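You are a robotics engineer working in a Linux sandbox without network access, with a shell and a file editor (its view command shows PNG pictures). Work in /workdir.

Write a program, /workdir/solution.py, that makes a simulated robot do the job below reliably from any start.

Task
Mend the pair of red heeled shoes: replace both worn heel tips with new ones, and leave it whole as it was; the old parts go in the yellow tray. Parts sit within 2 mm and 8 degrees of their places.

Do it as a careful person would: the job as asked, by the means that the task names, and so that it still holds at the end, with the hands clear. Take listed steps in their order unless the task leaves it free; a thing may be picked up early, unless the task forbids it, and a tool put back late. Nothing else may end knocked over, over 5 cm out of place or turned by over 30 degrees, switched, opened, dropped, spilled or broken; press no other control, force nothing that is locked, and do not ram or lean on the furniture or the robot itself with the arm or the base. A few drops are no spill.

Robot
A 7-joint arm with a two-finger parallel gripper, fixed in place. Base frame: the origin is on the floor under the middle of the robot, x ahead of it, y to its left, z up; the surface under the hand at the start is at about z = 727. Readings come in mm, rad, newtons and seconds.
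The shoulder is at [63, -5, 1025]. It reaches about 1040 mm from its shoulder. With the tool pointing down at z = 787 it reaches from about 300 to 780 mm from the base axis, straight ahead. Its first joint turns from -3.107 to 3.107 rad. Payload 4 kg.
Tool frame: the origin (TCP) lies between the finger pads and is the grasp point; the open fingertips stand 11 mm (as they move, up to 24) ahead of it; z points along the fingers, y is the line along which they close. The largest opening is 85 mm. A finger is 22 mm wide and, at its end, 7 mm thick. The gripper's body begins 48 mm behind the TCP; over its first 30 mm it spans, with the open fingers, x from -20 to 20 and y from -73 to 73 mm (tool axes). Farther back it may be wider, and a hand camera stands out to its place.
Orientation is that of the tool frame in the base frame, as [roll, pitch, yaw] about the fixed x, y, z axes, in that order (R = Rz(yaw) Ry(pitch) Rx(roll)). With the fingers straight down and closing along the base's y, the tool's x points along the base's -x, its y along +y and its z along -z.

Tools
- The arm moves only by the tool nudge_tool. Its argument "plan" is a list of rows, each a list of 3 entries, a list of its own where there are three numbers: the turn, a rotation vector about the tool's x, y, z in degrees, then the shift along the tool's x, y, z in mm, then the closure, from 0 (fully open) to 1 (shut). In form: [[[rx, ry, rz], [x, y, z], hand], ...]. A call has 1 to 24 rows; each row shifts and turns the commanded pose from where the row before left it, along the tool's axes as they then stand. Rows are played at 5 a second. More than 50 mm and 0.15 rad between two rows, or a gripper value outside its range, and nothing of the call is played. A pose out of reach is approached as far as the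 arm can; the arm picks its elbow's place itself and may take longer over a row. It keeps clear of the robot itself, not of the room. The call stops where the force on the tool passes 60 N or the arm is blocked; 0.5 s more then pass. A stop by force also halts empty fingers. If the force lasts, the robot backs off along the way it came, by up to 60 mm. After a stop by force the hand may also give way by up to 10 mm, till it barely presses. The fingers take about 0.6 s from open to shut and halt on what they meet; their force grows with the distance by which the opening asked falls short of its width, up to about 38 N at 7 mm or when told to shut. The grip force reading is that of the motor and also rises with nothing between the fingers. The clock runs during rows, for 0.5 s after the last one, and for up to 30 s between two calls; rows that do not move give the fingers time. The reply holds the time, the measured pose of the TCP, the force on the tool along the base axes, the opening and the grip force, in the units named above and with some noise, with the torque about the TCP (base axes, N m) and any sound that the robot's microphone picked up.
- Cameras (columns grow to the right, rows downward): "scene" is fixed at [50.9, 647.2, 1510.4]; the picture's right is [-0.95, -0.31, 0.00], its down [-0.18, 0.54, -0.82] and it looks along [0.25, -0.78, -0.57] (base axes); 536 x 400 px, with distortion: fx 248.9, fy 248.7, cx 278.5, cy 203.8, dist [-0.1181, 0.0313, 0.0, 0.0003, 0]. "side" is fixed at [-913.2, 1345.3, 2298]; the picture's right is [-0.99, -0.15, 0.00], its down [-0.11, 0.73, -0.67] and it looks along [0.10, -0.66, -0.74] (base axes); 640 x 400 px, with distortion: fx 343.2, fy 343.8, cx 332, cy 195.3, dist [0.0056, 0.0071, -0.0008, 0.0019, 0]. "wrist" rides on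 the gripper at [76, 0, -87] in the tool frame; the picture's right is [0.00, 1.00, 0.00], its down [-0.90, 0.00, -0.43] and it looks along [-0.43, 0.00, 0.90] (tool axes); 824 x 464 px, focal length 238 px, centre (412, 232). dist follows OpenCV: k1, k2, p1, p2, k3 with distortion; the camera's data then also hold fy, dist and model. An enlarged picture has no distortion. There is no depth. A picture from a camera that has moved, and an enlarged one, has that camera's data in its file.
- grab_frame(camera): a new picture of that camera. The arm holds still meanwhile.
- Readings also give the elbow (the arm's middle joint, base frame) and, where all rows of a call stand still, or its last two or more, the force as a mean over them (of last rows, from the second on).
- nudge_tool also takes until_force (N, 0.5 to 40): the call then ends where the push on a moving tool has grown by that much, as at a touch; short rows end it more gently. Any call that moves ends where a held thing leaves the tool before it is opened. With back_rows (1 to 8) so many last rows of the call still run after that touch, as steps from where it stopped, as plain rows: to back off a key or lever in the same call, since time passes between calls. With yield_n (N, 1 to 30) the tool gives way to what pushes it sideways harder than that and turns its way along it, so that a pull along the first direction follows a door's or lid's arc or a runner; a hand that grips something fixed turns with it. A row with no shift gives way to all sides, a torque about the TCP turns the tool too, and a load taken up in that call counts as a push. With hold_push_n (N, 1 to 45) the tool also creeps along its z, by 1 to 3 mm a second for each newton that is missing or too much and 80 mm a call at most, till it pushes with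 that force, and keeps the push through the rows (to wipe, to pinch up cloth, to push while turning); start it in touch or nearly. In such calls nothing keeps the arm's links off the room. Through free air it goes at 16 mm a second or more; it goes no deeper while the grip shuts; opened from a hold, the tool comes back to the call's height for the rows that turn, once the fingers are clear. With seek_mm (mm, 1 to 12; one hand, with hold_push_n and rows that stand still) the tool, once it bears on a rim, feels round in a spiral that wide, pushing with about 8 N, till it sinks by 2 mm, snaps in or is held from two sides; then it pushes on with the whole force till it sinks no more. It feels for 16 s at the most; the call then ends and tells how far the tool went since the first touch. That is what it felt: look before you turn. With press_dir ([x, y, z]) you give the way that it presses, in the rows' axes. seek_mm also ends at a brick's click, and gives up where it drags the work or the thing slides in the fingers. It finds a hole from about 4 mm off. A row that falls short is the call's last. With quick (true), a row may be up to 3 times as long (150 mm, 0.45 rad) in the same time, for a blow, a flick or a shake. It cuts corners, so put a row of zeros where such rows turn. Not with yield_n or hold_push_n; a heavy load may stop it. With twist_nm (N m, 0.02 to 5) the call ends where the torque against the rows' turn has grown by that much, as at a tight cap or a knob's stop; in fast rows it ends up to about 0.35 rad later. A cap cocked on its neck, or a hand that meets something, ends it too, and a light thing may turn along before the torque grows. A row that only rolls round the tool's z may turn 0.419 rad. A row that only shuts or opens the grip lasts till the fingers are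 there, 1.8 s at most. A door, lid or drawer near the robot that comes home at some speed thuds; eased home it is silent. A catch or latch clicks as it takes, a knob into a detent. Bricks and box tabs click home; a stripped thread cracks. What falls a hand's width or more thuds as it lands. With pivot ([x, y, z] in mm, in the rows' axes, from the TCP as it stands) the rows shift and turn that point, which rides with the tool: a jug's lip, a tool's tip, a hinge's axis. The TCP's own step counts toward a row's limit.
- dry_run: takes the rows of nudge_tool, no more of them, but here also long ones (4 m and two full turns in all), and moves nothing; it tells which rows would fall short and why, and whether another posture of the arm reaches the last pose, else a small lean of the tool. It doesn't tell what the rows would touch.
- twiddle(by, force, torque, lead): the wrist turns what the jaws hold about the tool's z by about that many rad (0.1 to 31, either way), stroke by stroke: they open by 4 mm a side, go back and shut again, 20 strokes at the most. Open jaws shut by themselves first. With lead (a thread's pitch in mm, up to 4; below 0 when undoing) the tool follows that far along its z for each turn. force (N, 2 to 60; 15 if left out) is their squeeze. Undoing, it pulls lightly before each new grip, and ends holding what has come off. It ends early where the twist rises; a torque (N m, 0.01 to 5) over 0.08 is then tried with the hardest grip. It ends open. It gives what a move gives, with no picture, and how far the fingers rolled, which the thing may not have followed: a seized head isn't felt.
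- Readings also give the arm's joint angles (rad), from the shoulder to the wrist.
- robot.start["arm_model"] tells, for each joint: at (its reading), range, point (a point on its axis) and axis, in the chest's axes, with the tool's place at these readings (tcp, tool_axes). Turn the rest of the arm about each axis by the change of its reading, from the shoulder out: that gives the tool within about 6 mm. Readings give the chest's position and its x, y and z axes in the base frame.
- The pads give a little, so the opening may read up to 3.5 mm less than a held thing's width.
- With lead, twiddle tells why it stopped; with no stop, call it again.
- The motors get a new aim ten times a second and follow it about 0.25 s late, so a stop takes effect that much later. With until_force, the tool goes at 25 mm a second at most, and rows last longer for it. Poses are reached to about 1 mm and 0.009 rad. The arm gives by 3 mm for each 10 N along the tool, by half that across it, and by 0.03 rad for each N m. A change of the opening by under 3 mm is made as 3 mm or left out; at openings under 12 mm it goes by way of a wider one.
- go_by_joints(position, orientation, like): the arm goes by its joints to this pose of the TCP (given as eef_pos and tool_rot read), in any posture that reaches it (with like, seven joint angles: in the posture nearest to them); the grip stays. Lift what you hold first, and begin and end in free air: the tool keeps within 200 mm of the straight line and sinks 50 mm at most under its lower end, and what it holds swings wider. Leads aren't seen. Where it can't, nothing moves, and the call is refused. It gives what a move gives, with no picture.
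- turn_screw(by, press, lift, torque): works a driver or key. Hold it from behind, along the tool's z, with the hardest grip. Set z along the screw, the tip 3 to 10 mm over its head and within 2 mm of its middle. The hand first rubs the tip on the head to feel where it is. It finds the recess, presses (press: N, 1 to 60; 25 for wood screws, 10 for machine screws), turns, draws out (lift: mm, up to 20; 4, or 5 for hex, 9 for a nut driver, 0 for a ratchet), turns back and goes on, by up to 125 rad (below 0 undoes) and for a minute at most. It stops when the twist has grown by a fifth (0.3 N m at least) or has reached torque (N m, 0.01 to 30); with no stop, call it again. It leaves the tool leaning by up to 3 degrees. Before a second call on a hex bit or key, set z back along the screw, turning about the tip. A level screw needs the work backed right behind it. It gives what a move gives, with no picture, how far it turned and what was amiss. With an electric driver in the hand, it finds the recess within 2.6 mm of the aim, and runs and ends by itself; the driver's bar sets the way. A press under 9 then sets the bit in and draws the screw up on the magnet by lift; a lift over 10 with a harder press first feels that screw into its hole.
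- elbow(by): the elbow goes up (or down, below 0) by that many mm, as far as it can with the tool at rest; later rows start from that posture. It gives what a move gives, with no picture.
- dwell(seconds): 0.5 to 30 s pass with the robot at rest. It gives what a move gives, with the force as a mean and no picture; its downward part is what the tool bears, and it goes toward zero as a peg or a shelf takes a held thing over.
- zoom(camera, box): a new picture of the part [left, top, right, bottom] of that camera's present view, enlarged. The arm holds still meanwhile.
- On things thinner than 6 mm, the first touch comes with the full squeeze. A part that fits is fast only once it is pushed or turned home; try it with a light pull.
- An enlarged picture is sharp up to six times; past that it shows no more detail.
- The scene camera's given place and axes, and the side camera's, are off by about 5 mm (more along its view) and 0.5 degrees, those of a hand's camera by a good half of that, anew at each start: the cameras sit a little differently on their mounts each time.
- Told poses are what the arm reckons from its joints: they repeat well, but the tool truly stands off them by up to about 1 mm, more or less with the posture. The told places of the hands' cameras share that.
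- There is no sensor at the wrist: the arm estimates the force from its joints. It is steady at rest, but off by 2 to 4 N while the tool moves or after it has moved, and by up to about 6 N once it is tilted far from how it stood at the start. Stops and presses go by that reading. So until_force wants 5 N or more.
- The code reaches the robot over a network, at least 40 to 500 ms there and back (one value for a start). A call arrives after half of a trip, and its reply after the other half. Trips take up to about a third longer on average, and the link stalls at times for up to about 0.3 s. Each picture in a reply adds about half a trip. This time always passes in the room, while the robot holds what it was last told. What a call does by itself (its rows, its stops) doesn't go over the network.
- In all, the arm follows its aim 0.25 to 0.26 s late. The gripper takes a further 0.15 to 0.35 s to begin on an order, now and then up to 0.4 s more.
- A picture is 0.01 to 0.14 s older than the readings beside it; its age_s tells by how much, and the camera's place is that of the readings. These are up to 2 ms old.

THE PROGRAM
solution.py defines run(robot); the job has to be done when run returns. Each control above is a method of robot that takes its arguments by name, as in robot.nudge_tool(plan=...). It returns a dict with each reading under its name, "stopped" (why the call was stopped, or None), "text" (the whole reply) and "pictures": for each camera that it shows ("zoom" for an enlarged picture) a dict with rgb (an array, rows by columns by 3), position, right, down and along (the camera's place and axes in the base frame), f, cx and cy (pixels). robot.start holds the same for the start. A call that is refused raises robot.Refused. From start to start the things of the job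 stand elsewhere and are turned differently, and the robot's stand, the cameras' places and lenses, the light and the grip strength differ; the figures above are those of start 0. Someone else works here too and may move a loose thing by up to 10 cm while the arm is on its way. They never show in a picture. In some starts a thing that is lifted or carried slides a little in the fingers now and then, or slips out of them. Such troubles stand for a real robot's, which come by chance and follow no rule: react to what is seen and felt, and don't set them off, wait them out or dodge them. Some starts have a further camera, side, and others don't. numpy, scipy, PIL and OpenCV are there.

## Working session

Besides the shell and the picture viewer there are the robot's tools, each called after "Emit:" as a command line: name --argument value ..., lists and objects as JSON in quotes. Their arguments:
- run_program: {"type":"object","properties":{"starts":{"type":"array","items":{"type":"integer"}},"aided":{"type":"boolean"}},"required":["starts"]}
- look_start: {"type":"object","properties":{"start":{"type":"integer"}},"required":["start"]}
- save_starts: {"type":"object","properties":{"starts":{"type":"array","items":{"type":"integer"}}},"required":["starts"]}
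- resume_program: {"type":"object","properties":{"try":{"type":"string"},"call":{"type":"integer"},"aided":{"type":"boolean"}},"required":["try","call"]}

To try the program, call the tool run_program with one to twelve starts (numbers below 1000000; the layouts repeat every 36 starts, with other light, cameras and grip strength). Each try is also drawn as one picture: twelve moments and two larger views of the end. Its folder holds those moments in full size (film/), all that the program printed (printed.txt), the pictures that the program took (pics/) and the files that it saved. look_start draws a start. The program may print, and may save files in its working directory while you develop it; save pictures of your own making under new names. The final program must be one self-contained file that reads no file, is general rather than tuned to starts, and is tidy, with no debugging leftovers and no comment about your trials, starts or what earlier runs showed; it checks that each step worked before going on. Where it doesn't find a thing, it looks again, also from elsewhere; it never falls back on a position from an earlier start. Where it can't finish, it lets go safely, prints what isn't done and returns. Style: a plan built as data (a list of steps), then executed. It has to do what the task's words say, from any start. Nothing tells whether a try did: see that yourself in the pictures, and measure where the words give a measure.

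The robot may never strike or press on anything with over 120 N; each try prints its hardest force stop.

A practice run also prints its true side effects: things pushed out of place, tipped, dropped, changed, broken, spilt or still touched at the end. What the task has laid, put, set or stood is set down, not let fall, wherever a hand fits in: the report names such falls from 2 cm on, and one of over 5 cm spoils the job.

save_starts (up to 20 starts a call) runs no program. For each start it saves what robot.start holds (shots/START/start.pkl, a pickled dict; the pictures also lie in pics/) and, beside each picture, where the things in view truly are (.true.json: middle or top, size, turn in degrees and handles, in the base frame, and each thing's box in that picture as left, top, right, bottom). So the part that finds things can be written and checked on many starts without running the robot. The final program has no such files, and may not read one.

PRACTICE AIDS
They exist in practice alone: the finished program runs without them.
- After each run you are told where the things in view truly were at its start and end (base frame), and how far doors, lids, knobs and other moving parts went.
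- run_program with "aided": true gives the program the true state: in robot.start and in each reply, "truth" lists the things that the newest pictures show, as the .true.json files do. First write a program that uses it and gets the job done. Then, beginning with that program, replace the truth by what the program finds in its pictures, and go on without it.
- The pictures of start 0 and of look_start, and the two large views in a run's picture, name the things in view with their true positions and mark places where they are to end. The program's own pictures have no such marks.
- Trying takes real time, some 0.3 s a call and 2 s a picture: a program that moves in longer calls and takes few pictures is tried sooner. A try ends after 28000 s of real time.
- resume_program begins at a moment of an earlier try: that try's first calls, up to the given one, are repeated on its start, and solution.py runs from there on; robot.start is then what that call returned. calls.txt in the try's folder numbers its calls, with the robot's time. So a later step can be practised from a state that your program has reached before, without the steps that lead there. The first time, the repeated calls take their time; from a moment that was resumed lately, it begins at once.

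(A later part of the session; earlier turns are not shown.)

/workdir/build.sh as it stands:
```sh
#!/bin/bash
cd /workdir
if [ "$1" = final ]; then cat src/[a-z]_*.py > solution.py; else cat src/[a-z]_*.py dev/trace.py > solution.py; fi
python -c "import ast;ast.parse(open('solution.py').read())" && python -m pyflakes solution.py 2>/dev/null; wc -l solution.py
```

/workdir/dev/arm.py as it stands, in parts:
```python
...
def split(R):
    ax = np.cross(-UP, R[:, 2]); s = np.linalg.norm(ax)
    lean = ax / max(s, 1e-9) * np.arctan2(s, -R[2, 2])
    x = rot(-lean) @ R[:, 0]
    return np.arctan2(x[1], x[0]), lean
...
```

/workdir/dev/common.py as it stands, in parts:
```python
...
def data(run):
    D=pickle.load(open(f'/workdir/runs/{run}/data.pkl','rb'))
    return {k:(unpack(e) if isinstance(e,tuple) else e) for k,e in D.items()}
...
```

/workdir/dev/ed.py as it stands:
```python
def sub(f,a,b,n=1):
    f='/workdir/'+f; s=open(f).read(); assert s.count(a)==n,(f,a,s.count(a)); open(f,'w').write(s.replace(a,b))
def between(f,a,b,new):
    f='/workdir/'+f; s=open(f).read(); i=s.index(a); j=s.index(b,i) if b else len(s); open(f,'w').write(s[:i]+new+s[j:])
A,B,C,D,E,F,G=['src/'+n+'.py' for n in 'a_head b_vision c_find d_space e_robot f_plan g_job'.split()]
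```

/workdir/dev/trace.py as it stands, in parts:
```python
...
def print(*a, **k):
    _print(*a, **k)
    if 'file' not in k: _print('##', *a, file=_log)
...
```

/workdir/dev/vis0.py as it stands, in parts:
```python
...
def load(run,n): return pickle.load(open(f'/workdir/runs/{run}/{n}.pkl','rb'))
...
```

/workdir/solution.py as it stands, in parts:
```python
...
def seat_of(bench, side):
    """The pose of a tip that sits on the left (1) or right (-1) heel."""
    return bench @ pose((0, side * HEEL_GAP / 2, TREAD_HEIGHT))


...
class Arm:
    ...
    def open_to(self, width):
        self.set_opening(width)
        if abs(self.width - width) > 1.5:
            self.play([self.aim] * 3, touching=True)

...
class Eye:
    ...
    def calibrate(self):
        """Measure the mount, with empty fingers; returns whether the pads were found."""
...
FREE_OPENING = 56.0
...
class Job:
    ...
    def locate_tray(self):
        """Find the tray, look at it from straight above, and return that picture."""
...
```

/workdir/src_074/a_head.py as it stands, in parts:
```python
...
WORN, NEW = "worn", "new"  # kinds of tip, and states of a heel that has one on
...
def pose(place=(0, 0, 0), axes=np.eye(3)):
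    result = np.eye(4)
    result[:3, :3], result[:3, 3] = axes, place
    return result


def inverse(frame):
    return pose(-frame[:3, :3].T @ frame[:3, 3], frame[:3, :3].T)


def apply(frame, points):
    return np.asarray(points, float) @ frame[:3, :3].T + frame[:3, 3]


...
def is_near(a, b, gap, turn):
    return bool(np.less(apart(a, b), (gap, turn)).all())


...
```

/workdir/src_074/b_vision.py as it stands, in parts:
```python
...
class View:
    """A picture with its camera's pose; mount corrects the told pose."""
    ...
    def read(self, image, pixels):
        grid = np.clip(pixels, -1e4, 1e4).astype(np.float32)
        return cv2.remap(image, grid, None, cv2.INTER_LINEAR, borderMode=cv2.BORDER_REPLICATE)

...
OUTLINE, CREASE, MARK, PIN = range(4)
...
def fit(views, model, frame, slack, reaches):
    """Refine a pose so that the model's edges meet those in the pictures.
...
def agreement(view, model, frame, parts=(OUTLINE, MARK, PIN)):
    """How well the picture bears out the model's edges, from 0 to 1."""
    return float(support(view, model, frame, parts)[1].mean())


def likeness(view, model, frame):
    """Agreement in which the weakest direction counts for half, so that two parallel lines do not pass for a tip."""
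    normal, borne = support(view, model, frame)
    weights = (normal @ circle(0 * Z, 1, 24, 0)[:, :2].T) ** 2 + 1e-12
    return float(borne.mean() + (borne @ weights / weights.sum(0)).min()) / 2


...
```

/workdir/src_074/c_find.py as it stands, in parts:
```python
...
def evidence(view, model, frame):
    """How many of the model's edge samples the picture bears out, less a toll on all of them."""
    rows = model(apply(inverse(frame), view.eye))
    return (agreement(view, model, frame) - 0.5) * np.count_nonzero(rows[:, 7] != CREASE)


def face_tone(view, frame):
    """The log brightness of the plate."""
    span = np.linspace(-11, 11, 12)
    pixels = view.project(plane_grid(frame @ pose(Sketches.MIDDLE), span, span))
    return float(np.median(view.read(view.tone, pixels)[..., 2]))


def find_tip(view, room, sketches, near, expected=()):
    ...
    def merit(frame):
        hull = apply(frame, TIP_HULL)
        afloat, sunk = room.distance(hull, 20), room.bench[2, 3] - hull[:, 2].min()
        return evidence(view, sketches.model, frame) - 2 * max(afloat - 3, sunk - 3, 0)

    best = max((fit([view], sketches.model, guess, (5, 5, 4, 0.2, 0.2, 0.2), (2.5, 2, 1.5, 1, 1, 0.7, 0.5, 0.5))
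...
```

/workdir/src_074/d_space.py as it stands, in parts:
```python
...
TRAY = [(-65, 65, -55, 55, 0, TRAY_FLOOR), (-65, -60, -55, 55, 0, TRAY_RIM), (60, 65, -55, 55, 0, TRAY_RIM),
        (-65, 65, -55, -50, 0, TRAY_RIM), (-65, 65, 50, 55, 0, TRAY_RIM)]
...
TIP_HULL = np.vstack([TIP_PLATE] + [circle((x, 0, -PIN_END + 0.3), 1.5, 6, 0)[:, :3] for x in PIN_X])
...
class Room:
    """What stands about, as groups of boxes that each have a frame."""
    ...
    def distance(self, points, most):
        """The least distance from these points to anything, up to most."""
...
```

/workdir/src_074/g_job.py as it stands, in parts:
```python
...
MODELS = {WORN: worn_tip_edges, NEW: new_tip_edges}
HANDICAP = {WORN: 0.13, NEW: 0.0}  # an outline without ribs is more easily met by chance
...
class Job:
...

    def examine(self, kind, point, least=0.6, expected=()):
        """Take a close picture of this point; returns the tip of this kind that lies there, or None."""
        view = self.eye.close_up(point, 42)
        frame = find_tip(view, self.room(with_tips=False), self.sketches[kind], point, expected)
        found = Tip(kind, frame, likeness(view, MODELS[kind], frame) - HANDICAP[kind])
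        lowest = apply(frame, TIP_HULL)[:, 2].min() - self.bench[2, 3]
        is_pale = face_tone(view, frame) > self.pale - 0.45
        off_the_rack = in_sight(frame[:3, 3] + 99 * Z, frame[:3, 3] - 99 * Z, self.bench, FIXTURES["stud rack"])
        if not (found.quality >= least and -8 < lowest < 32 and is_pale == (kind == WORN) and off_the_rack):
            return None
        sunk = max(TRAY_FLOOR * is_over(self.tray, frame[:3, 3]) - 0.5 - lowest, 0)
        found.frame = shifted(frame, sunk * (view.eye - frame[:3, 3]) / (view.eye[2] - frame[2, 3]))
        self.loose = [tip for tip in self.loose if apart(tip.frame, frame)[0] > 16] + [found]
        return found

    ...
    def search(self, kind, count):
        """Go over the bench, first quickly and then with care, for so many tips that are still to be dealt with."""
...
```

View /workdir/v/m201.png

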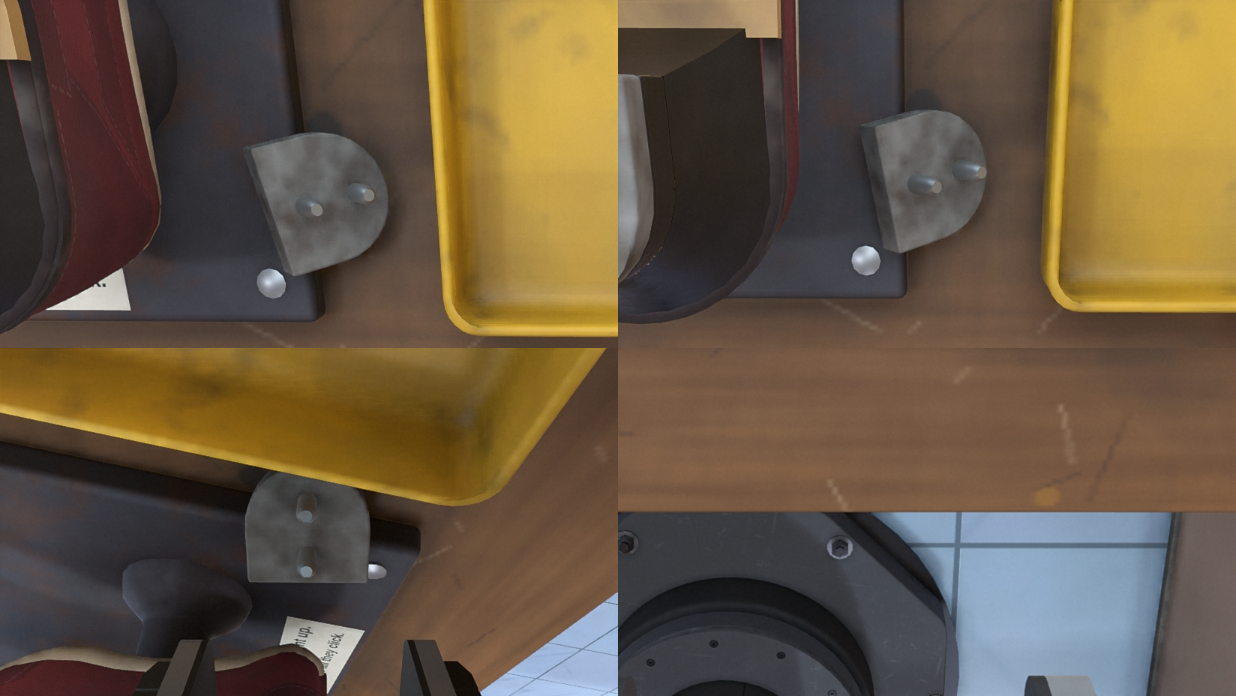

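```bash
cd /workdir && cat > dev/t75.py <<'EOF'
import sys,glob,json,pickle,re
exec(compile(''.join(open(f).read() for f in sorted(glob.glob('/workdir/src/[a-z]_*.py'))),'all','exec'))
np.set_printoptions(precision=2, suppress=True, linewidth=200)
S={}
for f in sorted(glob.glob('runs/0[3-7]*_start*/log.txt')):
    s=open(f).read(); m=re.search(r'pale ([\d.]+)',s)
    if not m: continue
    pale=float(m[1])
    for g in re.finditer(r'find_tip <\[([^\]]*)\] \[([^\]]*)\]> agree ([\d.]+) tone ([\d.]+)\n *(\d+) .*examine (\w+) \[[^\]]*\] *([\d.]*)',s):
        if float(g[3])>.8:
            e=np.radians(np.array(g[2].split(),float)); up=np.cos(e[0])*np.cos(e[1])
            S.setdefault((g[6],'up' if up>.5 else 'side' if up>-.5 else 'down',g[7]=='0.50'),[]).append((round(float(g[4])-pale,2),f[5:-8],g[5]))
for k,v in sorted(S.items()):
    v.sort(); t=np.array([x[0] for x in v]); print(k,len(v),np.percentile(t,[0,1,5,50,95,99,100]), v[-3:] if k[0]=='new' else v[:3])
D=pickle.load(open('runs/075_start201/data.pkl','rb')); B=D['bench']
def V(k):
    fr,f,c,png=D['views'][k][:4]
    return View(dict(position=fr[:3,3],right=fr[:3,0],down=fr[:3,1],along=fr[:3,2],f=f,cx=c[0]+.5,cy=c[1]+.5,rgb=cv2.imdecode(png,1)))
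P=lambda p,e: B@pose(p,Rotation.from_euler('xyz',e,degrees=True).as_matrix())
room=Room(B,[(D['tray'],TRAY)])
for k in (41,45,48):
    v=V(k)
    for g in (P((-7.9,-108.9,9.5),(171,-33,104)),P((-8,-113.7,18.6),(-8,-21,101))):
        t=fit([v],worn_tip_edges,g,(5,5,4,.2,.2,.2),(2.5,2,1.5,1,1,.7,.5,.5)); T=inverse(B)@t; hull=apply(t,TIP_HULL)
        print(k,T[:3,3],Rotation.from_matrix(T[:3,:3]).as_euler('xyz',degrees=True).round(),'ev %.1f lik %.2f afloat %.1f sunk %.1f'%(evidence(v,worn_tip_edges,t),likeness(v,worn_tip_edges,t),room.distance(hull,20),B[2,3]-hull[:,2].min()))
EOF
python dev/t75.py
```

```text
('new', 'down', False) 76 [-1.04 -1.02 -0.92 -0.74  0.04  0.06  0.09] [(0.05, '046_start82', '196'), (0.05, '075_start193', '269'), (0.09, '075_start193', '265')]
('new', 'down', True) 14 [-1.6  -1.57 -1.45 -1.06 -0.74 -0.68 -0.66] [(-0.85, '048_start87', '113'), (-0.79, '049_start87', '172'), (-0.66, '066_start155', '145')]
('new', 'side', False) 37 [-1.05 -1.04 -0.99 -0.71  0.01  0.03  0.04] [(0.01, '040_start82', '125'), (0.01, '075_start193', '273'), (0.04, '075_start193', '152')]
('new', 'side', True) 15 [-1.97 -1.95 -1.88 -1.15 -0.83 -0.82 -0.82] [(-1.0, '073_start187', '111'), (-0.84, '073_start179', '139'), (-0.82, '066_start155', '166')]
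('new', 'up', False) 1617 [-1.23 -1.17 -1.09 -0.76 -0.6  -0.54 -0.48] [(-0.49, '051_start101', '22'), (-0.49, '056_start131', '110'), (-0.48, '075_start193', '20')]
('new', 'up', True) 401 [-1.36 -1.32 -1.22 -0.93 -0.68 -0.61 -0.56] [(-0.59, '040_start83', '112'), (-0.59, '048_start86', '92'), (-0.56, '075_start191', '98')]
('worn', 'down', False) 96 [-0.51 -0.5  -0.47 -0.39  0.06  0.09  0.16] [(-0.51, '075_start201', '59'), (-0.5, '075_start201', '292'), (-0.48, '075_start201', '427')]
('worn', 'up', False) 871 [-0.45 -0.36 -0.23 -0.04  0.07  0.1   0.15] [(-0.45, '075_start201', '596'), (-0.42, '075_start201', '661'), (-0.41, '075_start201', '692')]
('worn', 'up', True) 2 [-0.66 -0.66 -0.66 -0.63 -0.6  -0.6  -0.6 ] [(-0.66, '075_start201', '650'), (-0.6, '075_start201', '94')]
41 [  -7.66 -108.49    8.31] [170. -32. 104.] ev 28.5 lik 0.95 afloat 0.0 sunk 1.0
41 [  -7.81 -113.01   17.14] [ -7. -24. 103.] ev 22.8 lik 0.87 afloat 0.0 sunk 4.5
45 [  -7.98 -108.95    8.26] [172. -32. 104.] ev 28.6 lik 0.90 afloat 0.0 sunk 1.0
45 [  -8.02 -113.87   16.11] [ -8. -32. 104.] ev 26.7 lik 0.94 afloat 0.0 sunk 5.2
48 [  -7.47 -109.12    9.32] [172. -32. 103.] ev 16.3 lik 0.73 afloat 0.0 sunk -0.0
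48 [  -8.05 -113.67   18.65] [ -8. -21. 100.] ev 16.9 lik 0.75 afloat 0.0 sunk 2.9
```

```bash
cd /workdir && cat > dev/t76.py <<'EOF'
import sys,glob,json,pickle,re,os
os.environ['OMP_NUM_THREADS']=os.environ['OPENBLAS_NUM_THREADS']='1'
exec(compile(''.join(open(f).read() for f in sorted(glob.glob('/workdir/src/[a-z]_*.py'))),'all','exec'))
np.set_printoptions(precision=2, suppress=True, linewidth=200)
def one(f):
    s=open(f).read(); m=re.search(r'pale ([\d.]+)',s); out=[]
    try: D=pickle.load(open(f[:-7]+'data.pkl','rb')); B=D['bench']
    except Exception: return out
    if not m: return out
    for g in re.finditer(r'find_tip <\[([^\]]*)\] \[([^\]]*)\]> agree ([\d.]+) tone ([\d.]+)\n *(\d+) .*examine (\w+) \[[^\]]*\] *([\d.]*)',s):
        k=int(g[5])
        if float(g[3])>.55 and k in D['views']:
            fr,ff,c,png=D['views'][k][:4]
            v=View(dict(position=fr[:3,3],right=fr[:3,0],down=fr[:3,1],along=fr[:3,2],f=ff,cx=c[0]+.5,cy=c[1]+.5,rgb=cv2.imdecode(png,1)))
            t=B@pose(np.array(g[1].split(),float),Rotation.from_euler('xyz',np.array(g[2].split(),float),degrees=True).as_matrix())
            q=likeness(v,MODELS[g[6]],t)-HANDICAP[g[6]]
            if q>.58: out.append((g[6],round(float(m[1])-float(g[4]),2),round(agreement(v,new_tip_edges,t,(MARK,)),2),round(q,2),round(float(t[2,2]),1),g[7]=='0.50',f[5:-8],k))
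    return out
import multiprocessing as mp
R=sum(mp.Pool().map(one,sorted(glob.glob('runs/0[4-7]*_start*/log.txt')),1),[])
pickle.dump(R,open('/tmp/R.pkl','wb'))
def show(n,L,key,c=5): print(n,len(L),*sorted(L,key=key)[:c],sep='\n  ')
show('NEW asked, pale: most ribbed',[r for r in R if r[0]=='new' and r[1]<.46],lambda r:-r[2],4)
show('NEW asked, dark, not ribbed: palest',[r for r in R if r[0]=='new' and r[1]>.3 and r[2]<.6],lambda r:r[1],10)
show('WORN asked: most ribbed',[r for r in R if r[0]=='worn' and r[1]<.46],lambda r:-r[2],3)
show('WORN asked, not ribbed: darkest',[r for r in R if r[0]=='worn' and r[2]<.6 and '201' not in r[6]],lambda r:-r[1],6)
print(np.percentile([r[2] for r in R if r[0]=='new' and r[1]>.46 and r[4]>.7 and r[3]>.8],[0,1,5,50]))
EOF
python dev/t76.py
```

```text
NEW asked, pale: most ribbed
  62
  ('new', 0.13, 0.0, 0.8, -0.3, False, '040_start81', 131)
  ('new', 0.12, 0.0, 0.77, -0.4, False, '040_start81', 152)
  ('new', 0.13, 0.0, 0.81, -1.0, False, '040_start81', 153)
  ('new', -0.01, 0.0, 0.77, -0.4, False, '040_start82', 125)
NEW asked, dark, not ribbed: palest
  118
  ('new', 0.64, 0.0, 0.87, -1.0, False, '048_start86', 82)
  ('new', 0.66, 0.0, 0.78, -1.0, True, '066_start155', 145)
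  ('new', 0.67, 0.0, 0.94, -1.0, False, '048_start87', 135)
  ('new', 0.68, 0.0, 0.81, -0.0, False, '049_start61', 248)
  ('new', 0.68, 0.0, 0.94, -1.0, False, '051_start94', 114)
  ('new', 0.68, 0.0, 0.87, -0.0, False, '053_start107', 151)
  ('new', 0.68, 0.0, 0.91, -1.0, False, '066_start155', 139)
  ('new', 0.68, 0.0, 0.92, -1.0, False, '066_start155', 141)
  ('new', 0.68, 0.0, 0.77, -0.0, False, '073_start179', 135)
  ('new', 0.69, 0.0, 0.9, -1.0, False, '049_start87', 141)
WORN asked: most ribbed
  773
  ('worn', 0.08, 0.18, 0.8, 1.0, False, '048_start46', 61)
  ('worn', 0.02, 0.18, 0.82, 1.0, False, '051_start96', 111)
  ('worn', 0.07, 0.17, 0.79, 1.0, False, '048_start46', 117)
WORN asked, not ribbed: darkest
  669
  ('worn', 0.36, 0.1, 0.78, 0.8, False, '066_start161', 48)
  ('worn', 0.35, 0.13, 0.78, 0.8, False, '040_start78', 36)
  ('worn', 0.35, 0.12, 0.79, 0.8, False, '053_start114', 61)
  ('worn', 0.33, 0.1, 0.8, 0.8, False, '066_start161', 150)
  ('worn', 0.33, 0.11, 0.79, 0.8, False, '073_start186', 63)
  ('worn', 0.32, 0.11, 0.8, 0.8, False, '053_start114', 44)
[0.   0.88 0.91 0.97]
```

```bash
cd /workdir/dev && python - <<'EOF'
from ed import *
sub(G,'''    def examine(self, kind, point, least=0.6, expected=()):''','''    def looks_like(self, kind, view, frame):
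        """Whether the tip in this pose may be of this kind: new ones are ribbed and black, worn ones bald and pale."""
        ribbed = agreement(view, new_tip_edges, frame, (MARK,)) > 0.6
        shade = self.pale - face_tone(view, frame)
        return (ribbed or shade > 0.45) if kind == NEW else (not ribbed and shade < 0.58)

    def examine(self, kind, point, least=0.6, expected=()):''')
sub(G,'''        is_pale = face_tone(view, frame) > self.pale - 0.45
''','''        right_kind = any(is_near(frame, known, 8, 0.3) for known in expected) or self.looks_like(kind, view, frame)
''')
sub(G,"and is_pale == (kind == WORN) and off_the_rack","and right_kind and off_the_rack")
sub(C,'''        return evidence(view, sketches.model, frame) - 2 * max(afloat - 3, sunk - 3, 0)
''','''        as_expected = any(is_near(frame, known, 8, 0.3) for known in expected)
        return evidence(view, sketches.model, frame) + 2 * as_expected - 2 * max(afloat - 3, sunk - 3, 0)
''')
EOF
cd /workdir; ./build.sh; awk 'length>120' src/*; grep -A14 -m1 "did not close" runs/075_start196/log.txt | grep find_tip | sed 's/  */ /g' | cut -c1-120
```

```text
2094 solution.py
 86 108.0 find_tip <[-71.6 255. 18.7] [ -1. 56. -137.]> agree 0.83 tone 3.90
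 87 108.0 find_tip <[133.1 166.5 18.8] [ 0. 0. 59.]> agree 0.56 tone 4.41
 89 110.6 find_tip <[-71.5 255. 18.3] [ -0. 56. -136.]> agree 0.82 tone 3.83
 92 112.5 find_tip <[133.6 165.2 11.3] [158. 7. 57.]> agree 0.48 tone 4.47
 95 115.5 find_tip <[132.9 167.1 19.8] [ 0. 0. 59.]> agree 0.96 tone 4.36
 96 115.5 find_tip <[132.9 167.1 19.8] [ 0. 0. 59.]> agree 0.96 tone 4.27
```

Emit:
run_program --starts '[201]'

```text
start 201: the program ran to its end; ended at 233 s after 137 calls; force stops 0; side effects: none; picture: runs/076_start201/film.png
truly, at the start (base frame, mm): black heel tip middle [693.0, 211.0, 735.0], turned -28.0 degrees; black heel tip middle [659.0, 82.0, 734.0], turned 72.0 degrees; worn heel tip middle [627.0, -97.0, 864.0], turned -4.0 degrees; worn heel tip middle [633.0, 7.0, 864.0], turned -4.0 degrees; scrap top [639.0, -246.0, 728.0], turned -94.0 degrees
truly, at the end (base frame, mm): black heel tip middle [634.0, 7.0, 864.0], turned -4.0 degrees; black heel tip middle [627.0, -97.0, 864.0], turned -4.0 degrees; worn heel tip middle [666.0, -248.0, 739.0], turned -4.0 degrees; worn heel tip middle [611.0, -244.0, 739.0], turned -3.0 degrees; scrap top [640.0, -246.0, 728.0], turned -94.0 degrees; yellow tray middle [640.0, -246.0, 738.0], turned -94.0 degrees; blue centre cleat middle [595.0, 275.0, 743.0], turned -94.0 degrees; short orange stud middle [598.0, 321.0, 744.0], turned -94.0 degrees
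Both heels have new tips, and the worn ones are in the yellow tray.
```

```bash
cd /workdir && sed -n 36,40p runs/075_start201/calls.txt | tr '\n' ';'; cat > dev/res.py <<'EOF'
"""python dev/res.py RUN LEFTSTATE RIGHTSTATE FIRSTSTEP : dev build that resumes (at a grab_frame call) with the stored bench"""
import sys,pickle,re,os
run,l,r,k=sys.argv[1:]; os.system('/workdir/build.sh')
B=pickle.load(open(f'/workdir/runs/{run}/data.pkl','rb'))['bench']; pale=re.search(r'pale ([\d.]+)',open(f'/workdir/runs/{run}/log.txt').read())[1]
open('/workdir/solution.py','a').write(f'''
def _setup(job):
    job.arm.open_to(FREE_OPENING); job.eye.calibrate()
    job.bench = np.array({B.tolist()}); _job[0] = job
    job.seats = {{s: seat_of(job.bench, s) for s in (1, -1)}}
    job.heels = {{1: "{l}", -1: "{r}"}}; job.pale = {pale}
    job.locate_tray()
PLAN = [("setup", _setup, ())] + PLAN[{k}:]
''')
EOF
python dev/res.py 075_start201 bare worn 3
```

```text
36 44.3 s zoom;37 46.7 s nudge_tool;38 46.8 s grab_frame;39 48.3 s nudge_tool;40 48.5 s grab_frame;2094 solution.py
```

Emit:
resume_program --try "075_start201" --call 38

```text
start 201: the program ran to its end; ended at 284 s after 140 calls; force stops 0; side effects: none; picture: runs/077_start201/film.png
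truly, at the start (base frame, mm): black heel tip middle [693.0, 211.0, 735.0], turned -28.0 degrees; black heel tip middle [659.0, 82.0, 734.0], turned 72.0 degrees; worn heel tip middle [627.0, -97.0, 864.0], turned -4.0 degrees; worn heel tip middle [633.0, 7.0, 864.0], turned -4.0 degrees; scrap top [639.0, -246.0, 728.0], turned -94.0 degrees
truly, at the end (base frame, mm): black heel tip middle [634.0, 7.0, 864.0], turned -4.0 degrees; black heel tip middle [627.0, -97.0, 864.0], turned -4.0 degrees; worn heel tip middle [666.0, -248.0, 739.0], turned -4.0 degrees; worn heel tip middle [609.0, -245.0, 739.0], turned 177.0 degrees; scrap top [639.0, -246.0, 728.0], turned -94.0 degrees; yellow tray middle [639.0, -246.0, 738.0], turned -94.0 degrees; blue centre cleat middle [595.0, 275.0, 743.0], turned -94.0 degrees; short orange stud middle [598.0, 321.0, 744.0], turned -94.0 degrees
Both heels have new tips, and the worn ones are in the yellow tray.
```

```bash
cd /workdir && cp -r src src_077 && ./build.sh && wc -l solution.py && cat build.sh && cat src/g_job.py
```

```text
2094 solution.py
2094 solution.py
#!/bin/bash
cd /workdir
if [ "$1" = final ]; then cat src/[a-z]_*.py > solution.py; else cat src/[a-z]_*.py dev/trace.py > solution.py; fi
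python -c "import ast;ast.parse(open('solution.py').read())" && python -m pyflakes solution.py 2>/dev/null; wc -l solution.py
# ---------------------------------------------------------------- the job

MODELS = {WORN: worn_tip_edges, NEW: new_tip_edges}
HANDICAP = {WORN: 0.13, NEW: 0.0}  # an outline without ribs is more easily met by chance
FREE_OPENING = 56.0

# Where the camera searches from: bearings round the robot, and points over the bench.
BEARINGS = (0.15, 0.8, -0.6, 1.4, -1.2)
LOOKOUTS = [(70, 200), (-65, 0), (140, 170), (70, -200), (-40, 220), (-40, -220), (140, -170), (60, 0), (60, -360),
            (-40, 450), (140, 290)]
BESIDE_THE_SHOES = (20, -200)


class Job:
    """The steps of the repair, and what is known so far about the things on the bench."""

    def __init__(self, robot):
        self.arm = Arm(robot)
        self.eye = Eye(robot, self.arm)
        self.sketches = {kind: Sketches(model) for kind, model in MODELS.items()}
        self.bench = self.tray = self.held = self.lost_at = self.pale = None
        self.seats, self.heels, self.clicked = {}, {}, set()
        self.loose = []
        self.failed = []  # tool poses at which gripping or setting down went amiss
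        self.cramped = False  # whether a move fell short or was stopped in the arm's present posture

    # -------- moving about

    def room(self, without=None, with_tips=True):
        others = [(tip.frame, TIP) for tip in self.loose if with_tips and tip is not without]
        others += [(self.seats[side], TIP) for side, state in self.heels.items() if state != BARE and side != without]
        return Room(self.bench, others + ([] if self.tray is None else [(self.tray.frame, TRAY)]))

    def planner(self, without=None):
        return Planner(self.arm, self.room(without), self.failed)

    def check_grip(self):
        if self.held and self.arm.width < self.held.width - 4:
            self.arm.grip()
            if self.arm.width < 5:
                kind, self.held, self.lost_at = self.held.kind, None, self.arm.tool[:3, 3]
                raise Mishap(f"a {kind} tip slipped out of the fingers")
            self.held.width = self.arm.width

    def check(self, arrived):
        """Raise a mishap if the held tip is gone or the arm did not get there."""
        reason = self.arm.stopped or "out of reach"
        self.cramped |= not arrived and "left the tool" not in reason
        self.check_grip()
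        if not arrived:
            raise Mishap(f"the arm did not get through ({reason})")

    def rise(self):
        if self.arm.tool[2, 3] < self.bench[2, 3] + TRAVEL_HEIGHT - 10:
            self.arm.through(self.planner().way_up(self.arm.tool)[1:])
            self.check(not self.arm.stopped)

    def swing(self, goal):
        """Go to a pose in free air, with the elbow raised first if it would come near a wall."""
        for _ in range(3):
            if is_near(self.arm.tool, goal, 3, 0.025):
                break
            if self.bench is not None and not self.planner().elbow_is_clear(self.arm.foresee(self.arm.way_to(goal))):
                self.arm.move_elbow(self.arm.elbow_sag())
            self.arm.play(self.arm.way_to(goal))
            self.check(not self.arm.stopped)
        self.check(is_near(self.arm.tool, goal, 3, 0.025))

    def unwind(self):
        """Bend the wrist downward again: on the spot if there is room, else over the front of the bench or high up."""
        def has_room(spare):
            poses = self.arm.unwinding()
            return (all(lean_of(tool) < 1.4 for tool in poses) and self.room().clearance(poses, self.arm.width) >= spare
                    and self.planner().elbow_is_clear(self.arm.foresee(poses)))

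        if not has_room(6):
            self.arm.line(pose(apply(self.bench, (-70, 130, TRAVEL_HEIGHT)), self.arm.aim[:3, :3]))
            self.check(not self.arm.stopped)
        if has_room(0):
            self.arm.play(self.arm.unwinding())
            self.check(not self.arm.stopped)
        else:
            self.stretch()

    def off_the_walls(self, tool):
        """The pose, drawn back to where the hand and the elbow have room for a turn."""
        x, y, z = apply(inverse(self.bench), tool[:3, 3])
        return self.arm.nearest(pose(apply(self.bench, (min(x, 60), max(y, -240), z)), tool[:3, :3]))

    def travel(self, goal):
        """Go over everything to a pose at travel height."""
        self.rise()
        if self.arm.is_wound():
            self.unwind()
        self.arm.raise_elbow()
        if self.arm.elbow_sag() > MOST_SAG or self.arm.faces_away() and not self.held:
            self.stretch()
        if abs(self.arm.turn_to(goal)) > 0.3:
            for stop in (self.off_the_walls(self.arm.tool), self.off_the_walls(goal)):
                if not is_near(stop, self.arm.tool, 5, 0.3):
                    self.swing(stop)
        self.swing(goal)

    def stretch(self):
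        """High up and away from the bench, bring the arm back into its usual posture."""
        bearing = self.arm.posture(self.bench @ pose(axes=DOWN))[0]
        place = self.arm.shoulder * (1, 1, 0) + 380 * rot(bearing * Z) @ X + (self.bench[2, 3] + 340) * Z
        self.arm.through([pose(place, self.arm.aim[:3, :3]), pose(place, hand_axes(yaw_and_lean(self.arm.aim)[0]))])
        self.check(not self.arm.stopped)
        with contextlib.suppress(self.arm.robot.Refused):
            self.arm.regain_posture(pose(place, hand_axes(bearing)))
        self.cramped = False
        self.check(not self.arm.stopped)

    def recover(self):
        """After a move that did not get through, begin again from the usual posture."""
        if self.cramped and self.bench is not None:
            self.rise()
            self.stretch()

    def approach(self, tool):
        """Go to the last stop before this pose."""
        way = self.planner().way_up(tool)[:2:-1]
        self.travel(way[0])
        self.check(self.arm.through(way[1:]))

    def turn_for(self, goal):
        """Turn the held tip the way that this pose needs it while it is still low over the bench."""
        if abs(self.arm.turn_to(goal)) > 0.4:
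            self.check(self.arm.play(self.planner().low_turn(goal, self.held)))

    def carry(self, goal):
        """Take the held tip over everything to this pose, in a single move unless the hand has to turn."""
        planner = self.planner()
        poses = planner.way_over(self.arm.aim, goal)
        if abs(self.arm.turn_to(goal)) > 0.5 or not planner.can_follow(poses):
            self.travel(planner.overhead(goal))
            poses = straight([self.arm.aim, goal], 40)
        self.check(self.arm.play(poses))

    def look_from(self, x, y):
        """Bring the camera over this point of the bench, or as near as the arm gets."""
        place = apply(self.bench, (min(x, 150) - 76, max(y, -360), TRAVEL_HEIGHT))
        self.travel(self.arm.nearest(pose(place, hand_axes(heading(self.bench)))))

    def look_out(self, bearing):
        """Hold the camera high up, facing outward at this bearing; go by the joints where the straight way failed."""
        out = rot(bearing * Z) @ X
        place = self.arm.shoulder * (1, 1, 0) + 330 * out + (BENCH_HEIGHT + 370) * Z
        goal = pose(place, hand_axes(bearing, 0.4 * np.cross(out, Z)))
        if self.cramped:
            self.cramped = False
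            self.arm.line(shifted(self.arm.aim, (place[2] - 70 - self.arm.aim[2, 3]) * Z))
            self.arm.regain_posture(goal)
        self.swing(goal)

    # -------- looking

    def measure_camera(self):
        self.arm.open_to(FREE_OPENING)
        for bearing in BEARINGS:
            self.look_out(bearing)
            if self.eye.calibrate():
                return
        raise Mishap("the finger pads do not show in the picture")

    def find_shoes(self):
        """Look round for the two heels, then measure them from close by."""
        for bearing in BEARINGS:
            self.look_out(bearing)
            for guess in bench_guesses(self.eye.whole(), 3):
                seats = {side: seat_of(guess, side) for side in (LEFT, RIGHT)}
                view = self.eye.close_up([seat[:3, 3] for seat in seats.values()], 32)
                seats = {side: find_upright(view, plate_edges, seat, 8, 0.16) for side, seat in seats.items()}
                if min(agreement(view, plate_edges, seat) for seat in seats.values()) > 0.5:
                    if self.measure_shoes(bench_under(seats)):
                        return
                    break
        raise Trouble("the shoes are not in sight")

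    def measure_shoes(self, bench):
        views = {LEFT: [], RIGHT: []}
        seats = {side: seat_of(bench, side) for side in views}
        for y, height in ((0, 280), (60, TRAVEL_HEIGHT), (-60, TRAVEL_HEIGHT)):
            self.swing(self.arm.nearest(pose(apply(bench, (-50, y, height)), hand_axes(heading(bench)))))
            for side, seat in seats.items():
                views[side].append(self.eye.close_up(seat[:3, 3], 30))
                seats[side] = find_upright(views[side][-1], plate_edges, seat, 4, 0.08)
                if agreement(views[side][-1], plate_edges, seats[side]) < 0.62:
                    return False
        self.seats = {side: fit(views[side], plate_edges, seat, UPRIGHT, (1.5, 1, 0.7)) for side, seat in seats.items()}
        self.bench = bench_under(self.seats)
        self.seats = {side: seat_of(self.bench, side) for side in views}
        self.pale = min(face_tone(views[side][-1], seat) for side, seat in self.seats.items())
        self.heels = {side: self.read_heel(side, views[side][-1])[0] for side in views}
        return True

    def read_heel(self, side, view=None):
        """What is on a heel, and the pose of the tip that is there or belongs there."""
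        seat = self.seats[side]
        view = view or self.eye.close_up(seat[:3, 3], 32)
        bare = find_upright(view, bare_heel_edges, seat, 3, 0, 1.5)
        if min(hole.mean() for hole in np.split(support(view, bare_heel_edges, bare, (MARK,))[1], 2)) > 0.5:
            return BARE, bare
        _, tip = scan(view, new_tip_edges, shifted(seat, 5 * Z), lattice((X, Y, Z), (1, 1, 6), 1.0))
        tip = fit([view], new_tip_edges, tip, (2, 2, 4, 0.03, 0.03, 0.1), (1.5, 1, 0.7, 0.5))
        if agreement(view, new_tip_edges, tip, (MARK,)) > 0.6:
            return NEW, tip
        if face_tone(view, seat) > self.pale - 0.3:
            return WORN, seat
        tip = find_tip(view, self.room(with_tips=False), self.sketches[NEW], seat[:3, 3] + 3 * Z)
        if likeness(view, new_tip_edges, tip) > 0.6 and apply(tip, Sketches.MIDDLE)[2] > seat[2, 3] - THICK:
            return ASKEW, tip
        raise Mishap("the picture does not show what is on the heel")

    def inspect_heel(self, side):
        """Look what is on a heel, from further places if need be; returns the pose of its tip."""
        for x, y in ((35, 0), (10, 0), (35, 45), (35, -45)):
            self.look_from(x, y + side * HEEL_GAP / 2)
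            with contextlib.suppress(Mishap):
                self.heels[side], tip = self.read_heel(side)
                return tip
        raise Mishap("no picture shows what is on the heel")

    def sits_home(self, side, tip):
        """Whether the heel just inspected has a new tip in its place; if not, its click no longer counts."""
        if self.heels[side] == NEW and apart(tip, self.seats[side])[0] <= 2.2:
            return True
        self.clicked.discard(side)
        self.lost_at = tip[:3, 3]
        return False

    def locate_tray(self):
        """Find the tray, look at it from straight above, and return that picture."""
        last = BESIDE_THE_SHOES if self.tray is None else apply(inverse(self.bench), self.tray.frame[:3, 3])[:2]
        for spot in [last] + sorted(LOOKOUTS, key=lambda other: np.linalg.norm(np.subtract(other, last))):
            for _ in range(3):
                self.look_from(*spot)
                view = self.eye.whole()
                tray = find_tray(view, Room(self.bench))
                if tray is None:
                    break
                spot, before = apply(inverse(self.bench), tray.frame[:3, 3])[:2], spot
                if tray.share > 0.7 and np.linalg.norm(spot - before) < 30:
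                    self.tray = tray
                    return view
        raise Trouble("the yellow tray is not in sight")

    def is_scrapped(self, tip):
        return tip.kind == WORN and is_over(self.tray, tip.frame[:3, 3])

    def looks_like(self, kind, view, frame):
        """Whether the tip in this pose may be of this kind: new ones are ribbed and black, worn ones bald and pale."""
        ribbed = agreement(view, new_tip_edges, frame, (MARK,)) > 0.6
        shade = self.pale - face_tone(view, frame)
        return (ribbed or shade > 0.45) if kind == NEW else (not ribbed and shade < 0.58)

    def examine(self, kind, point, least=0.6, expected=()):
        """Take a close picture of this point; returns the tip of this kind that lies there, or None."""
        view = self.eye.close_up(point, 42)
        frame = find_tip(view, self.room(with_tips=False), self.sketches[kind], point, expected)
        found = Tip(kind, frame, likeness(view, MODELS[kind], frame) - HANDICAP[kind])
        lowest = apply(frame, TIP_HULL)[:, 2].min() - self.bench[2, 3]
        right_kind = any(is_near(frame, known, 8, 0.3) for known in expected) or self.looks_like(kind, view, frame)
        off_the_rack = in_sight(frame[:3, 3] + 99 * Z, frame[:3, 3] - 99 * Z, self.bench, FIXTURES["stud rack"])
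        if not (found.quality >= least and -8 < lowest < 32 and right_kind and off_the_rack):
            return None
        sunk = max(TRAY_FLOOR * is_over(self.tray, frame[:3, 3]) - 0.5 - lowest, 0)
        found.frame = shifted(frame, sunk * (view.eye - frame[:3, 3]) / (view.eye[2] - frame[2, 3]))
        self.loose = [tip for tip in self.loose if apart(tip.frame, frame)[0] > 16] + [found]
        return found

    def examine_again(self, tip, least):
        self.loose = [other for other in self.loose if other is not tip]
        return self.examine(tip.kind, apply(tip.frame, Sketches.MIDDLE), least, [tip.frame])

    def tips_in_view(self, view, kind, least, wanted):
        """Examine the likely spots of one picture in turn, and yield the tips that are found."""
        seen = []
        for score, point in tip_spots(view, Room(self.bench), kind):
            if score > least and wanted(point) and all(np.linalg.norm(point - other) > 22 for other in seen):
                tip = self.examine(kind, point)
                if tip:
                    seen.append(tip.frame[:3, 3])
                    yield tip

    def search(self, kind, count):
        """Go over the bench, first quickly and then with care, for so many tips that are still to be dealt with."""
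        def wanted(point):
            return (np.linalg.norm(point - apply(self.bench, (*spot, 0))) < 260
                    and all(np.linalg.norm(point - tip.frame[:3, 3]) > 22 for tip in found))

        known = [tip.frame[:3, 3] for tip in reversed(self.loose) if tip.kind == kind and not self.is_scrapped(tip)]
        hints = [self.planner().lookout(pose(point)) for point in [self.lost_at] + known if point is not None]
        self.loose, found = [tip for tip in self.loose if tip.kind != kind or self.is_scrapped(tip)], []
        for (least, sure), spot in itertools.product(((0.28, 0.69), (0.14, 0.6)), hints + LOOKOUTS):
            self.look_from(*spot)
            glimpses = list(self.tips_in_view(self.eye.whole(), kind, least, wanted))
            for glimpse in itertools.filterfalse(self.is_scrapped, glimpses):
                self.look_from(*self.planner().lookout(glimpse.frame))
                found = [tip for tip in found + [self.examine_again(glimpse, sure)] if tip in self.loose]
                if len(found) == count:
                    return found
        if not found:
            raise Trouble(f"no loose {kind} tip is in sight")
        return found

    def measure_held(self):
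        """Look how the tip sits in the fingers now."""
        view = self.eye.close_up(apply(self.arm.tool @ inverse(self.held.grasp), Sketches.MIDDLE), 30)
        tool = self.eye.tool_of(view)
        frame, quality = find_held(view, MODELS[self.held.kind], tool, tool @ inverse(self.held.grasp))
        if quality < 0.5:
            return False
        self.held.grasp, self.held.width = inverse(frame) @ tool, self.arm.width
        return True

    def count_in_tray(self, most):
        view = self.locate_tray()
        self.loose = [tip for tip in self.loose if tip.kind != WORN]
        return len(list(itertools.islice(self.tips_in_view(view, WORN, 0.15, lambda p: is_over(self.tray, p)), most)))

    # -------- handling

    def close_on(self, kind, frame, tool, width):
        """Move in from the last stop and grip a tip where it has this width."""
        opening = self.arm.width
        self.failed.append(tool)
        self.check(self.arm.through(self.planner().way_up(tool)[3:1:-1]))
        self.arm.feel(tool, 9)
        if apart(self.arm.tool, tool)[0] > 2.5:
            raise Mishap("the fingers met something on the way in")
        self.arm.grip()
        if not 5 < self.arm.width < width + 3:
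            self.arm.open_to(opening)
            raise Mishap("the fingers did not close on the tip")
        self.failed.pop()
        self.held = Hold(kind, inverse(frame) @ self.arm.tool, self.arm.width)

    def pick_up(self, tip, seat=None):
        """Grip a loose tip, after a last look at it from just above, and carry it away from the bench's edges."""
        for slack in (1, 1.6, 2.5):
            planned, choice = tip.frame, self.planner(tip).grasp_for(tip.frame, seat)
            if choice.tool is None:
                raise Trouble(f"the fingers have no room round the {tip.kind} tip")
            if not is_near(self.arm.tool, choice.tool, 45, 0.15):
                self.rise()
                self.arm.set_opening(choice.opening)
                self.approach(choice.tool)
            self.lost_at = planned[:3, 3]
            tip = self.examine_again(tip, 0.5)
            if tip and is_near(tip.frame, planned, 4 * slack, 0.15 * slack):
                break
            if not tip or tip.quality < 0.69:
                raise Mishap("the tip is no longer where it lay")
        else:
            raise Mishap("the tip's pose stays uncertain")
        tools = [blend(choice.tool, tip.frame @ inverse(planned) @ choice.tool, share) for share in (1, 0.7, 0.35)]
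        tool = next((tool for tool in tools if self.room(tip).clearance([tool], choice.opening) > -0.4), choice.tool)
        self.arm.open_to(choice.opening)
        self.close_on(tip.kind, tip.frame, tool, choice.width)
        self.loose.remove(tip)
        self.lost_at = None
        self.check(self.arm.through(self.planner().way_inland(self.held), 30))
        self.measure_held()

    def set_down(self, choice):
        """From the last stop, lower the held tip onto its place, let go and leave."""
        def lowest():
            return apply(choice.tool @ inverse(self.held.grasp), TIP_HULL)[:, 2].min()

        planned = lowest()
        slack = 12 if self.measure_held() else 22
        tool = shifted(choice.tool, max(planned - lowest(), 0) * Z)
        self.check(self.arm.line(self.planner().way_up(tool)[2]))
        self.arm.feel(shifted(tool, -Z), 8)
        self.check_grip()
        if apart(self.arm.tool, tool)[0] > slack:
            self.failed.append(tool)
            self.arm.line(self.planner().way_up(tool)[3])
            raise Mishap("the tip met something on the way down")
        self.loose.append(Tip(self.held.kind, self.arm.tool @ inverse(self.held.grasp)))
        self.held = None
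        self.arm.open_to(choice.opening)
        self.rise()

    def lay_aside(self, seat=None):
        """Lay the held tip on an open part of the bench, as near to tread up as can be."""
        planner = self.planner()
        choice = planner.place_on_bench(self.held, self.tray, seat)
        if choice.tool is None:
            raise Trouble("there is no room to lay the tip down")
        last_stop = planner.way_up(choice.tool)[3]
        stops = planner.low_way(last_stop, self.held)
        if stops:
            self.check(self.arm.through(stops))
        else:
            self.turn_for(last_stop)
            self.carry(last_stop)
        self.set_down(choice)

    def pull_off(self, side, kind, frame):
        """Grip the tip that sits or lies on a heel and pull it straight up."""
        seat, planner = self.seats[side], self.planner(side)
        choice = planner.grasp_to_pull(frame) if kind == WORN else planner.grasp_for(frame, seat)
        if choice.tool is None:
            raise Trouble("the heel is out of reach")
        self.arm.set_opening(choice.opening)
        self.approach(choice.tool)
        self.close_on(kind, frame, choice.tool, choice.width)
        pulled = self.arm.tug()
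        if not pulled and self.arm.width > 5:
            self.arm.move_elbow(-120)  # with the elbow out, the shoulder has more force to spare
            pulled = self.arm.tug()
        if not pulled or self.arm.width < 5:
            self.held, self.lost_at = None, seat[:3, 3]
            self.arm.open_to(FREE_OPENING)
            self.inspect_heel(side)
            raise Mishap(f"the {kind} tip did not come off in the fingers")
        self.heels[side] = BARE

    def put_in_tray(self):
        taken = [tip.frame for tip in self.loose if is_over(self.tray, tip.frame[:3, 3])]
        for trusted in (False, False, True):
            choice = self.planner().place_in_tray(self.tray.frame, self.held, taken)
            if choice.tool is None:
                raise Trouble("the tray is out of reach")
            self.carry(self.planner().way_up(choice.tool)[3])
            if trusted or tray_misfit(self.eye.whole(), self.tray) < 0.13:
                break
            self.locate_tray()
        self.set_down(choice)

    def take_new_tip(self, seat):
        """Get a new tip into the fingers so that it can go on this seat."""
        def cost(tip):
            return self.planner(tip).grasp_for(tip.frame, seat, False).cost + 50 * max(0.78 - tip.quality, 0)

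        for _ in range(6):
            if self.held and self.held.kind == NEW and self.planner().can_seat(seat, self.held.grasp, self.held.width):
                return
            if self.held:
                self.lay_aside(seat)
            self.pick_up(min(self.find_new_tips(), key=cost), seat)
        raise Mishap("the new tip does not sit right in the fingers")

    def insert(self, side):
        """Push the held tip's pins home in the heel's holes and let go; after a miss, measure the heel anew."""
        seat = self.seats[side]
        self.turn_for(seat @ self.held.grasp)
        for _ in range(3):
            if not self.measure_held() or not self.planner().can_seat(seat, self.held.grasp, self.held.width):
                break
            home = seat @ self.held.grasp
            self.carry(shifted(home, 16 * Z))
            self.arm.seek(-Z, 40, 4)
            self.check_grip()
            self.note_click(side)
            if side in self.clicked or self.arm.tool[2, 3] - home[2, 3] < 9:
                self.held, self.heels[side] = None, NEW
                self.arm.open_to(self.arm.width + 12)
                return
            self.carry(shifted(home, 50 * Z - 35 * unit(home[:3, 0] * (1, 1, 0))))
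            self.heels[side], seat = self.read_heel(side)
            if self.heels[side] != BARE:
                break
        self.lay_aside(seat)
        raise Mishap("the new tip did not go into the heel")

    def note_click(self, side):
        if any("snap" in sound or "click" in sound for sound in self.arm.sounds):
            self.clicked.add(side)

    def press_home(self, side):
        """Press on the tread with shut fingers."""
        choice = self.planner(side).pose_to_press(self.seats[side])
        if choice.tool is None:
            raise Trouble("the heel is out of reach")
        self.arm.grip()
        self.approach(choice.tool)
        self.arm.line(shifted(choice.tool, -2 * Z), 4, until_force=7)
        self.arm.press(30, 50)
        self.note_click(side)
        self.rise()

    # -------- steps

    def find_new_tips(self):
        return self.search(NEW, sum(state != NEW for state in self.heels.values()))

    def remove_worn_tip(self, side):
        if self.tray is None:
            self.locate_tray()
        if self.heels[side] == BARE and not self.held:  # a tip that slipped may have fallen back on
            self.inspect_heel(side)
        if self.heels[side] == WORN and not self.held:
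            self.pull_off(side, WORN, self.seats[side])
        self.scrap_worn_tips()

    def scrap_worn_tips(self):
        """See to it that every worn tip that is off its heel lies in the tray."""
        due = sum(state != WORN for state in self.heels.values())
        if self.held and self.held.kind == NEW:
            self.lay_aside()
        for _ in range(due + 2):
            if not self.held:
                if self.count_in_tray(due) == due:
                    return
                self.pick_up(*self.search(WORN, 1))
            self.put_in_tray()
        raise Mishap("a worn tip does not stay in the tray")

    def fit_new_tip(self, side):
        if not self.held:
            tip = self.inspect_heel(side)
            if self.heels[side] == ASKEW:
                self.pull_off(side, NEW, tip)
        if self.heels[side] == WORN:
            self.remove_worn_tip(side)
        if self.heels[side] == BARE:
            self.take_new_tip(self.seats[side])
            self.insert(side)
        tip = self.inspect_heel(side)
        if self.heels[side] == NEW and (side not in self.clicked or tip[2, 3] - self.seats[side][2, 3] > 1.0):
            self.press_home(side)
            tip = self.inspect_heel(side)
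        if not self.sits_home(side, tip):
            raise Mishap("the new tip does not sit on the heel")

    def check_new_tip(self, side):
        if not self.sits_home(side, self.inspect_heel(side)):
            self.fit_new_tip(side)

    def empty_hand(self):
        """Lay down what a step that failed has left in the fingers, at worst on whatever is below them."""
        if self.held:
            try:
                self.lay_aside()
            except (Mishap, Trouble, self.arm.robot.Refused):
                self.arm.feel(shifted(self.arm.tool, (self.bench[2, 3] - self.arm.tool[2, 3]) * Z), 8)
                self.held = None
                self.arm.open_to(self.arm.width + 12)

    def clear_hand(self):
        self.rise()
        self.arm.set_opening(FREE_OPENING)
        self.travel(self.arm.nearest(pose(apply(self.bench, (-70, 0, 280)), hand_axes(heading(self.bench)))))


PLAN = [
    ("measure how the hand camera sits", Job.measure_camera, ()),
    ("find the shoes", Job.find_shoes, ()),
    ("find the new tips", Job.find_new_tips, ()),
    ("move the left worn tip to the tray", Job.remove_worn_tip, (LEFT,)),
    ("move the right worn tip to the tray", Job.remove_worn_tip, (RIGHT,)),
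    ("fit a new tip on the left heel", Job.fit_new_tip, (LEFT,)),
    ("fit a new tip on the right heel", Job.fit_new_tip, (RIGHT,)),
    ("see that the worn tips are still in the tray", Job.scrap_worn_tips, ()),
    ("see that the left heel still has its new tip", Job.check_new_tip, (LEFT,)),
    ("see that the right heel still has its new tip", Job.check_new_tip, (RIGHT,)),
    ("let go of anything that is still held", Job.empty_hand, ()),
    ("take the hand clear", Job.clear_hand, ()),
]
ATTEMPTS = 8


def attempt(job, step, arguments):
    """Do a step, trying again after mishaps; returns why it is not done, or None."""
    for _ in range(ATTEMPTS):
        try:
            job.recover()
            step(job, *arguments)
            return None
        except (Mishap, job.arm.robot.Refused, ValueError) as mishap:  # a fit may break down on a poor picture
            reason = str(mishap)
            print(f"Trying again: {reason}.")
        except Trouble as trouble:
            return str(trouble)
    return reason


def run(robot):
    job = Job(robot)
    undone = []
    for name, step, arguments in PLAN:
        reason = attempt(job, step, arguments)
        if reason:
            undone.append(f"Not done: {name} ({reason}).")
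            if job.bench is None:
                undone.append("No tip was replaced.")
                break
    print("\n".join(undone) or "Both heels have new tips, and the worn ones are in the yellow tray.")
```

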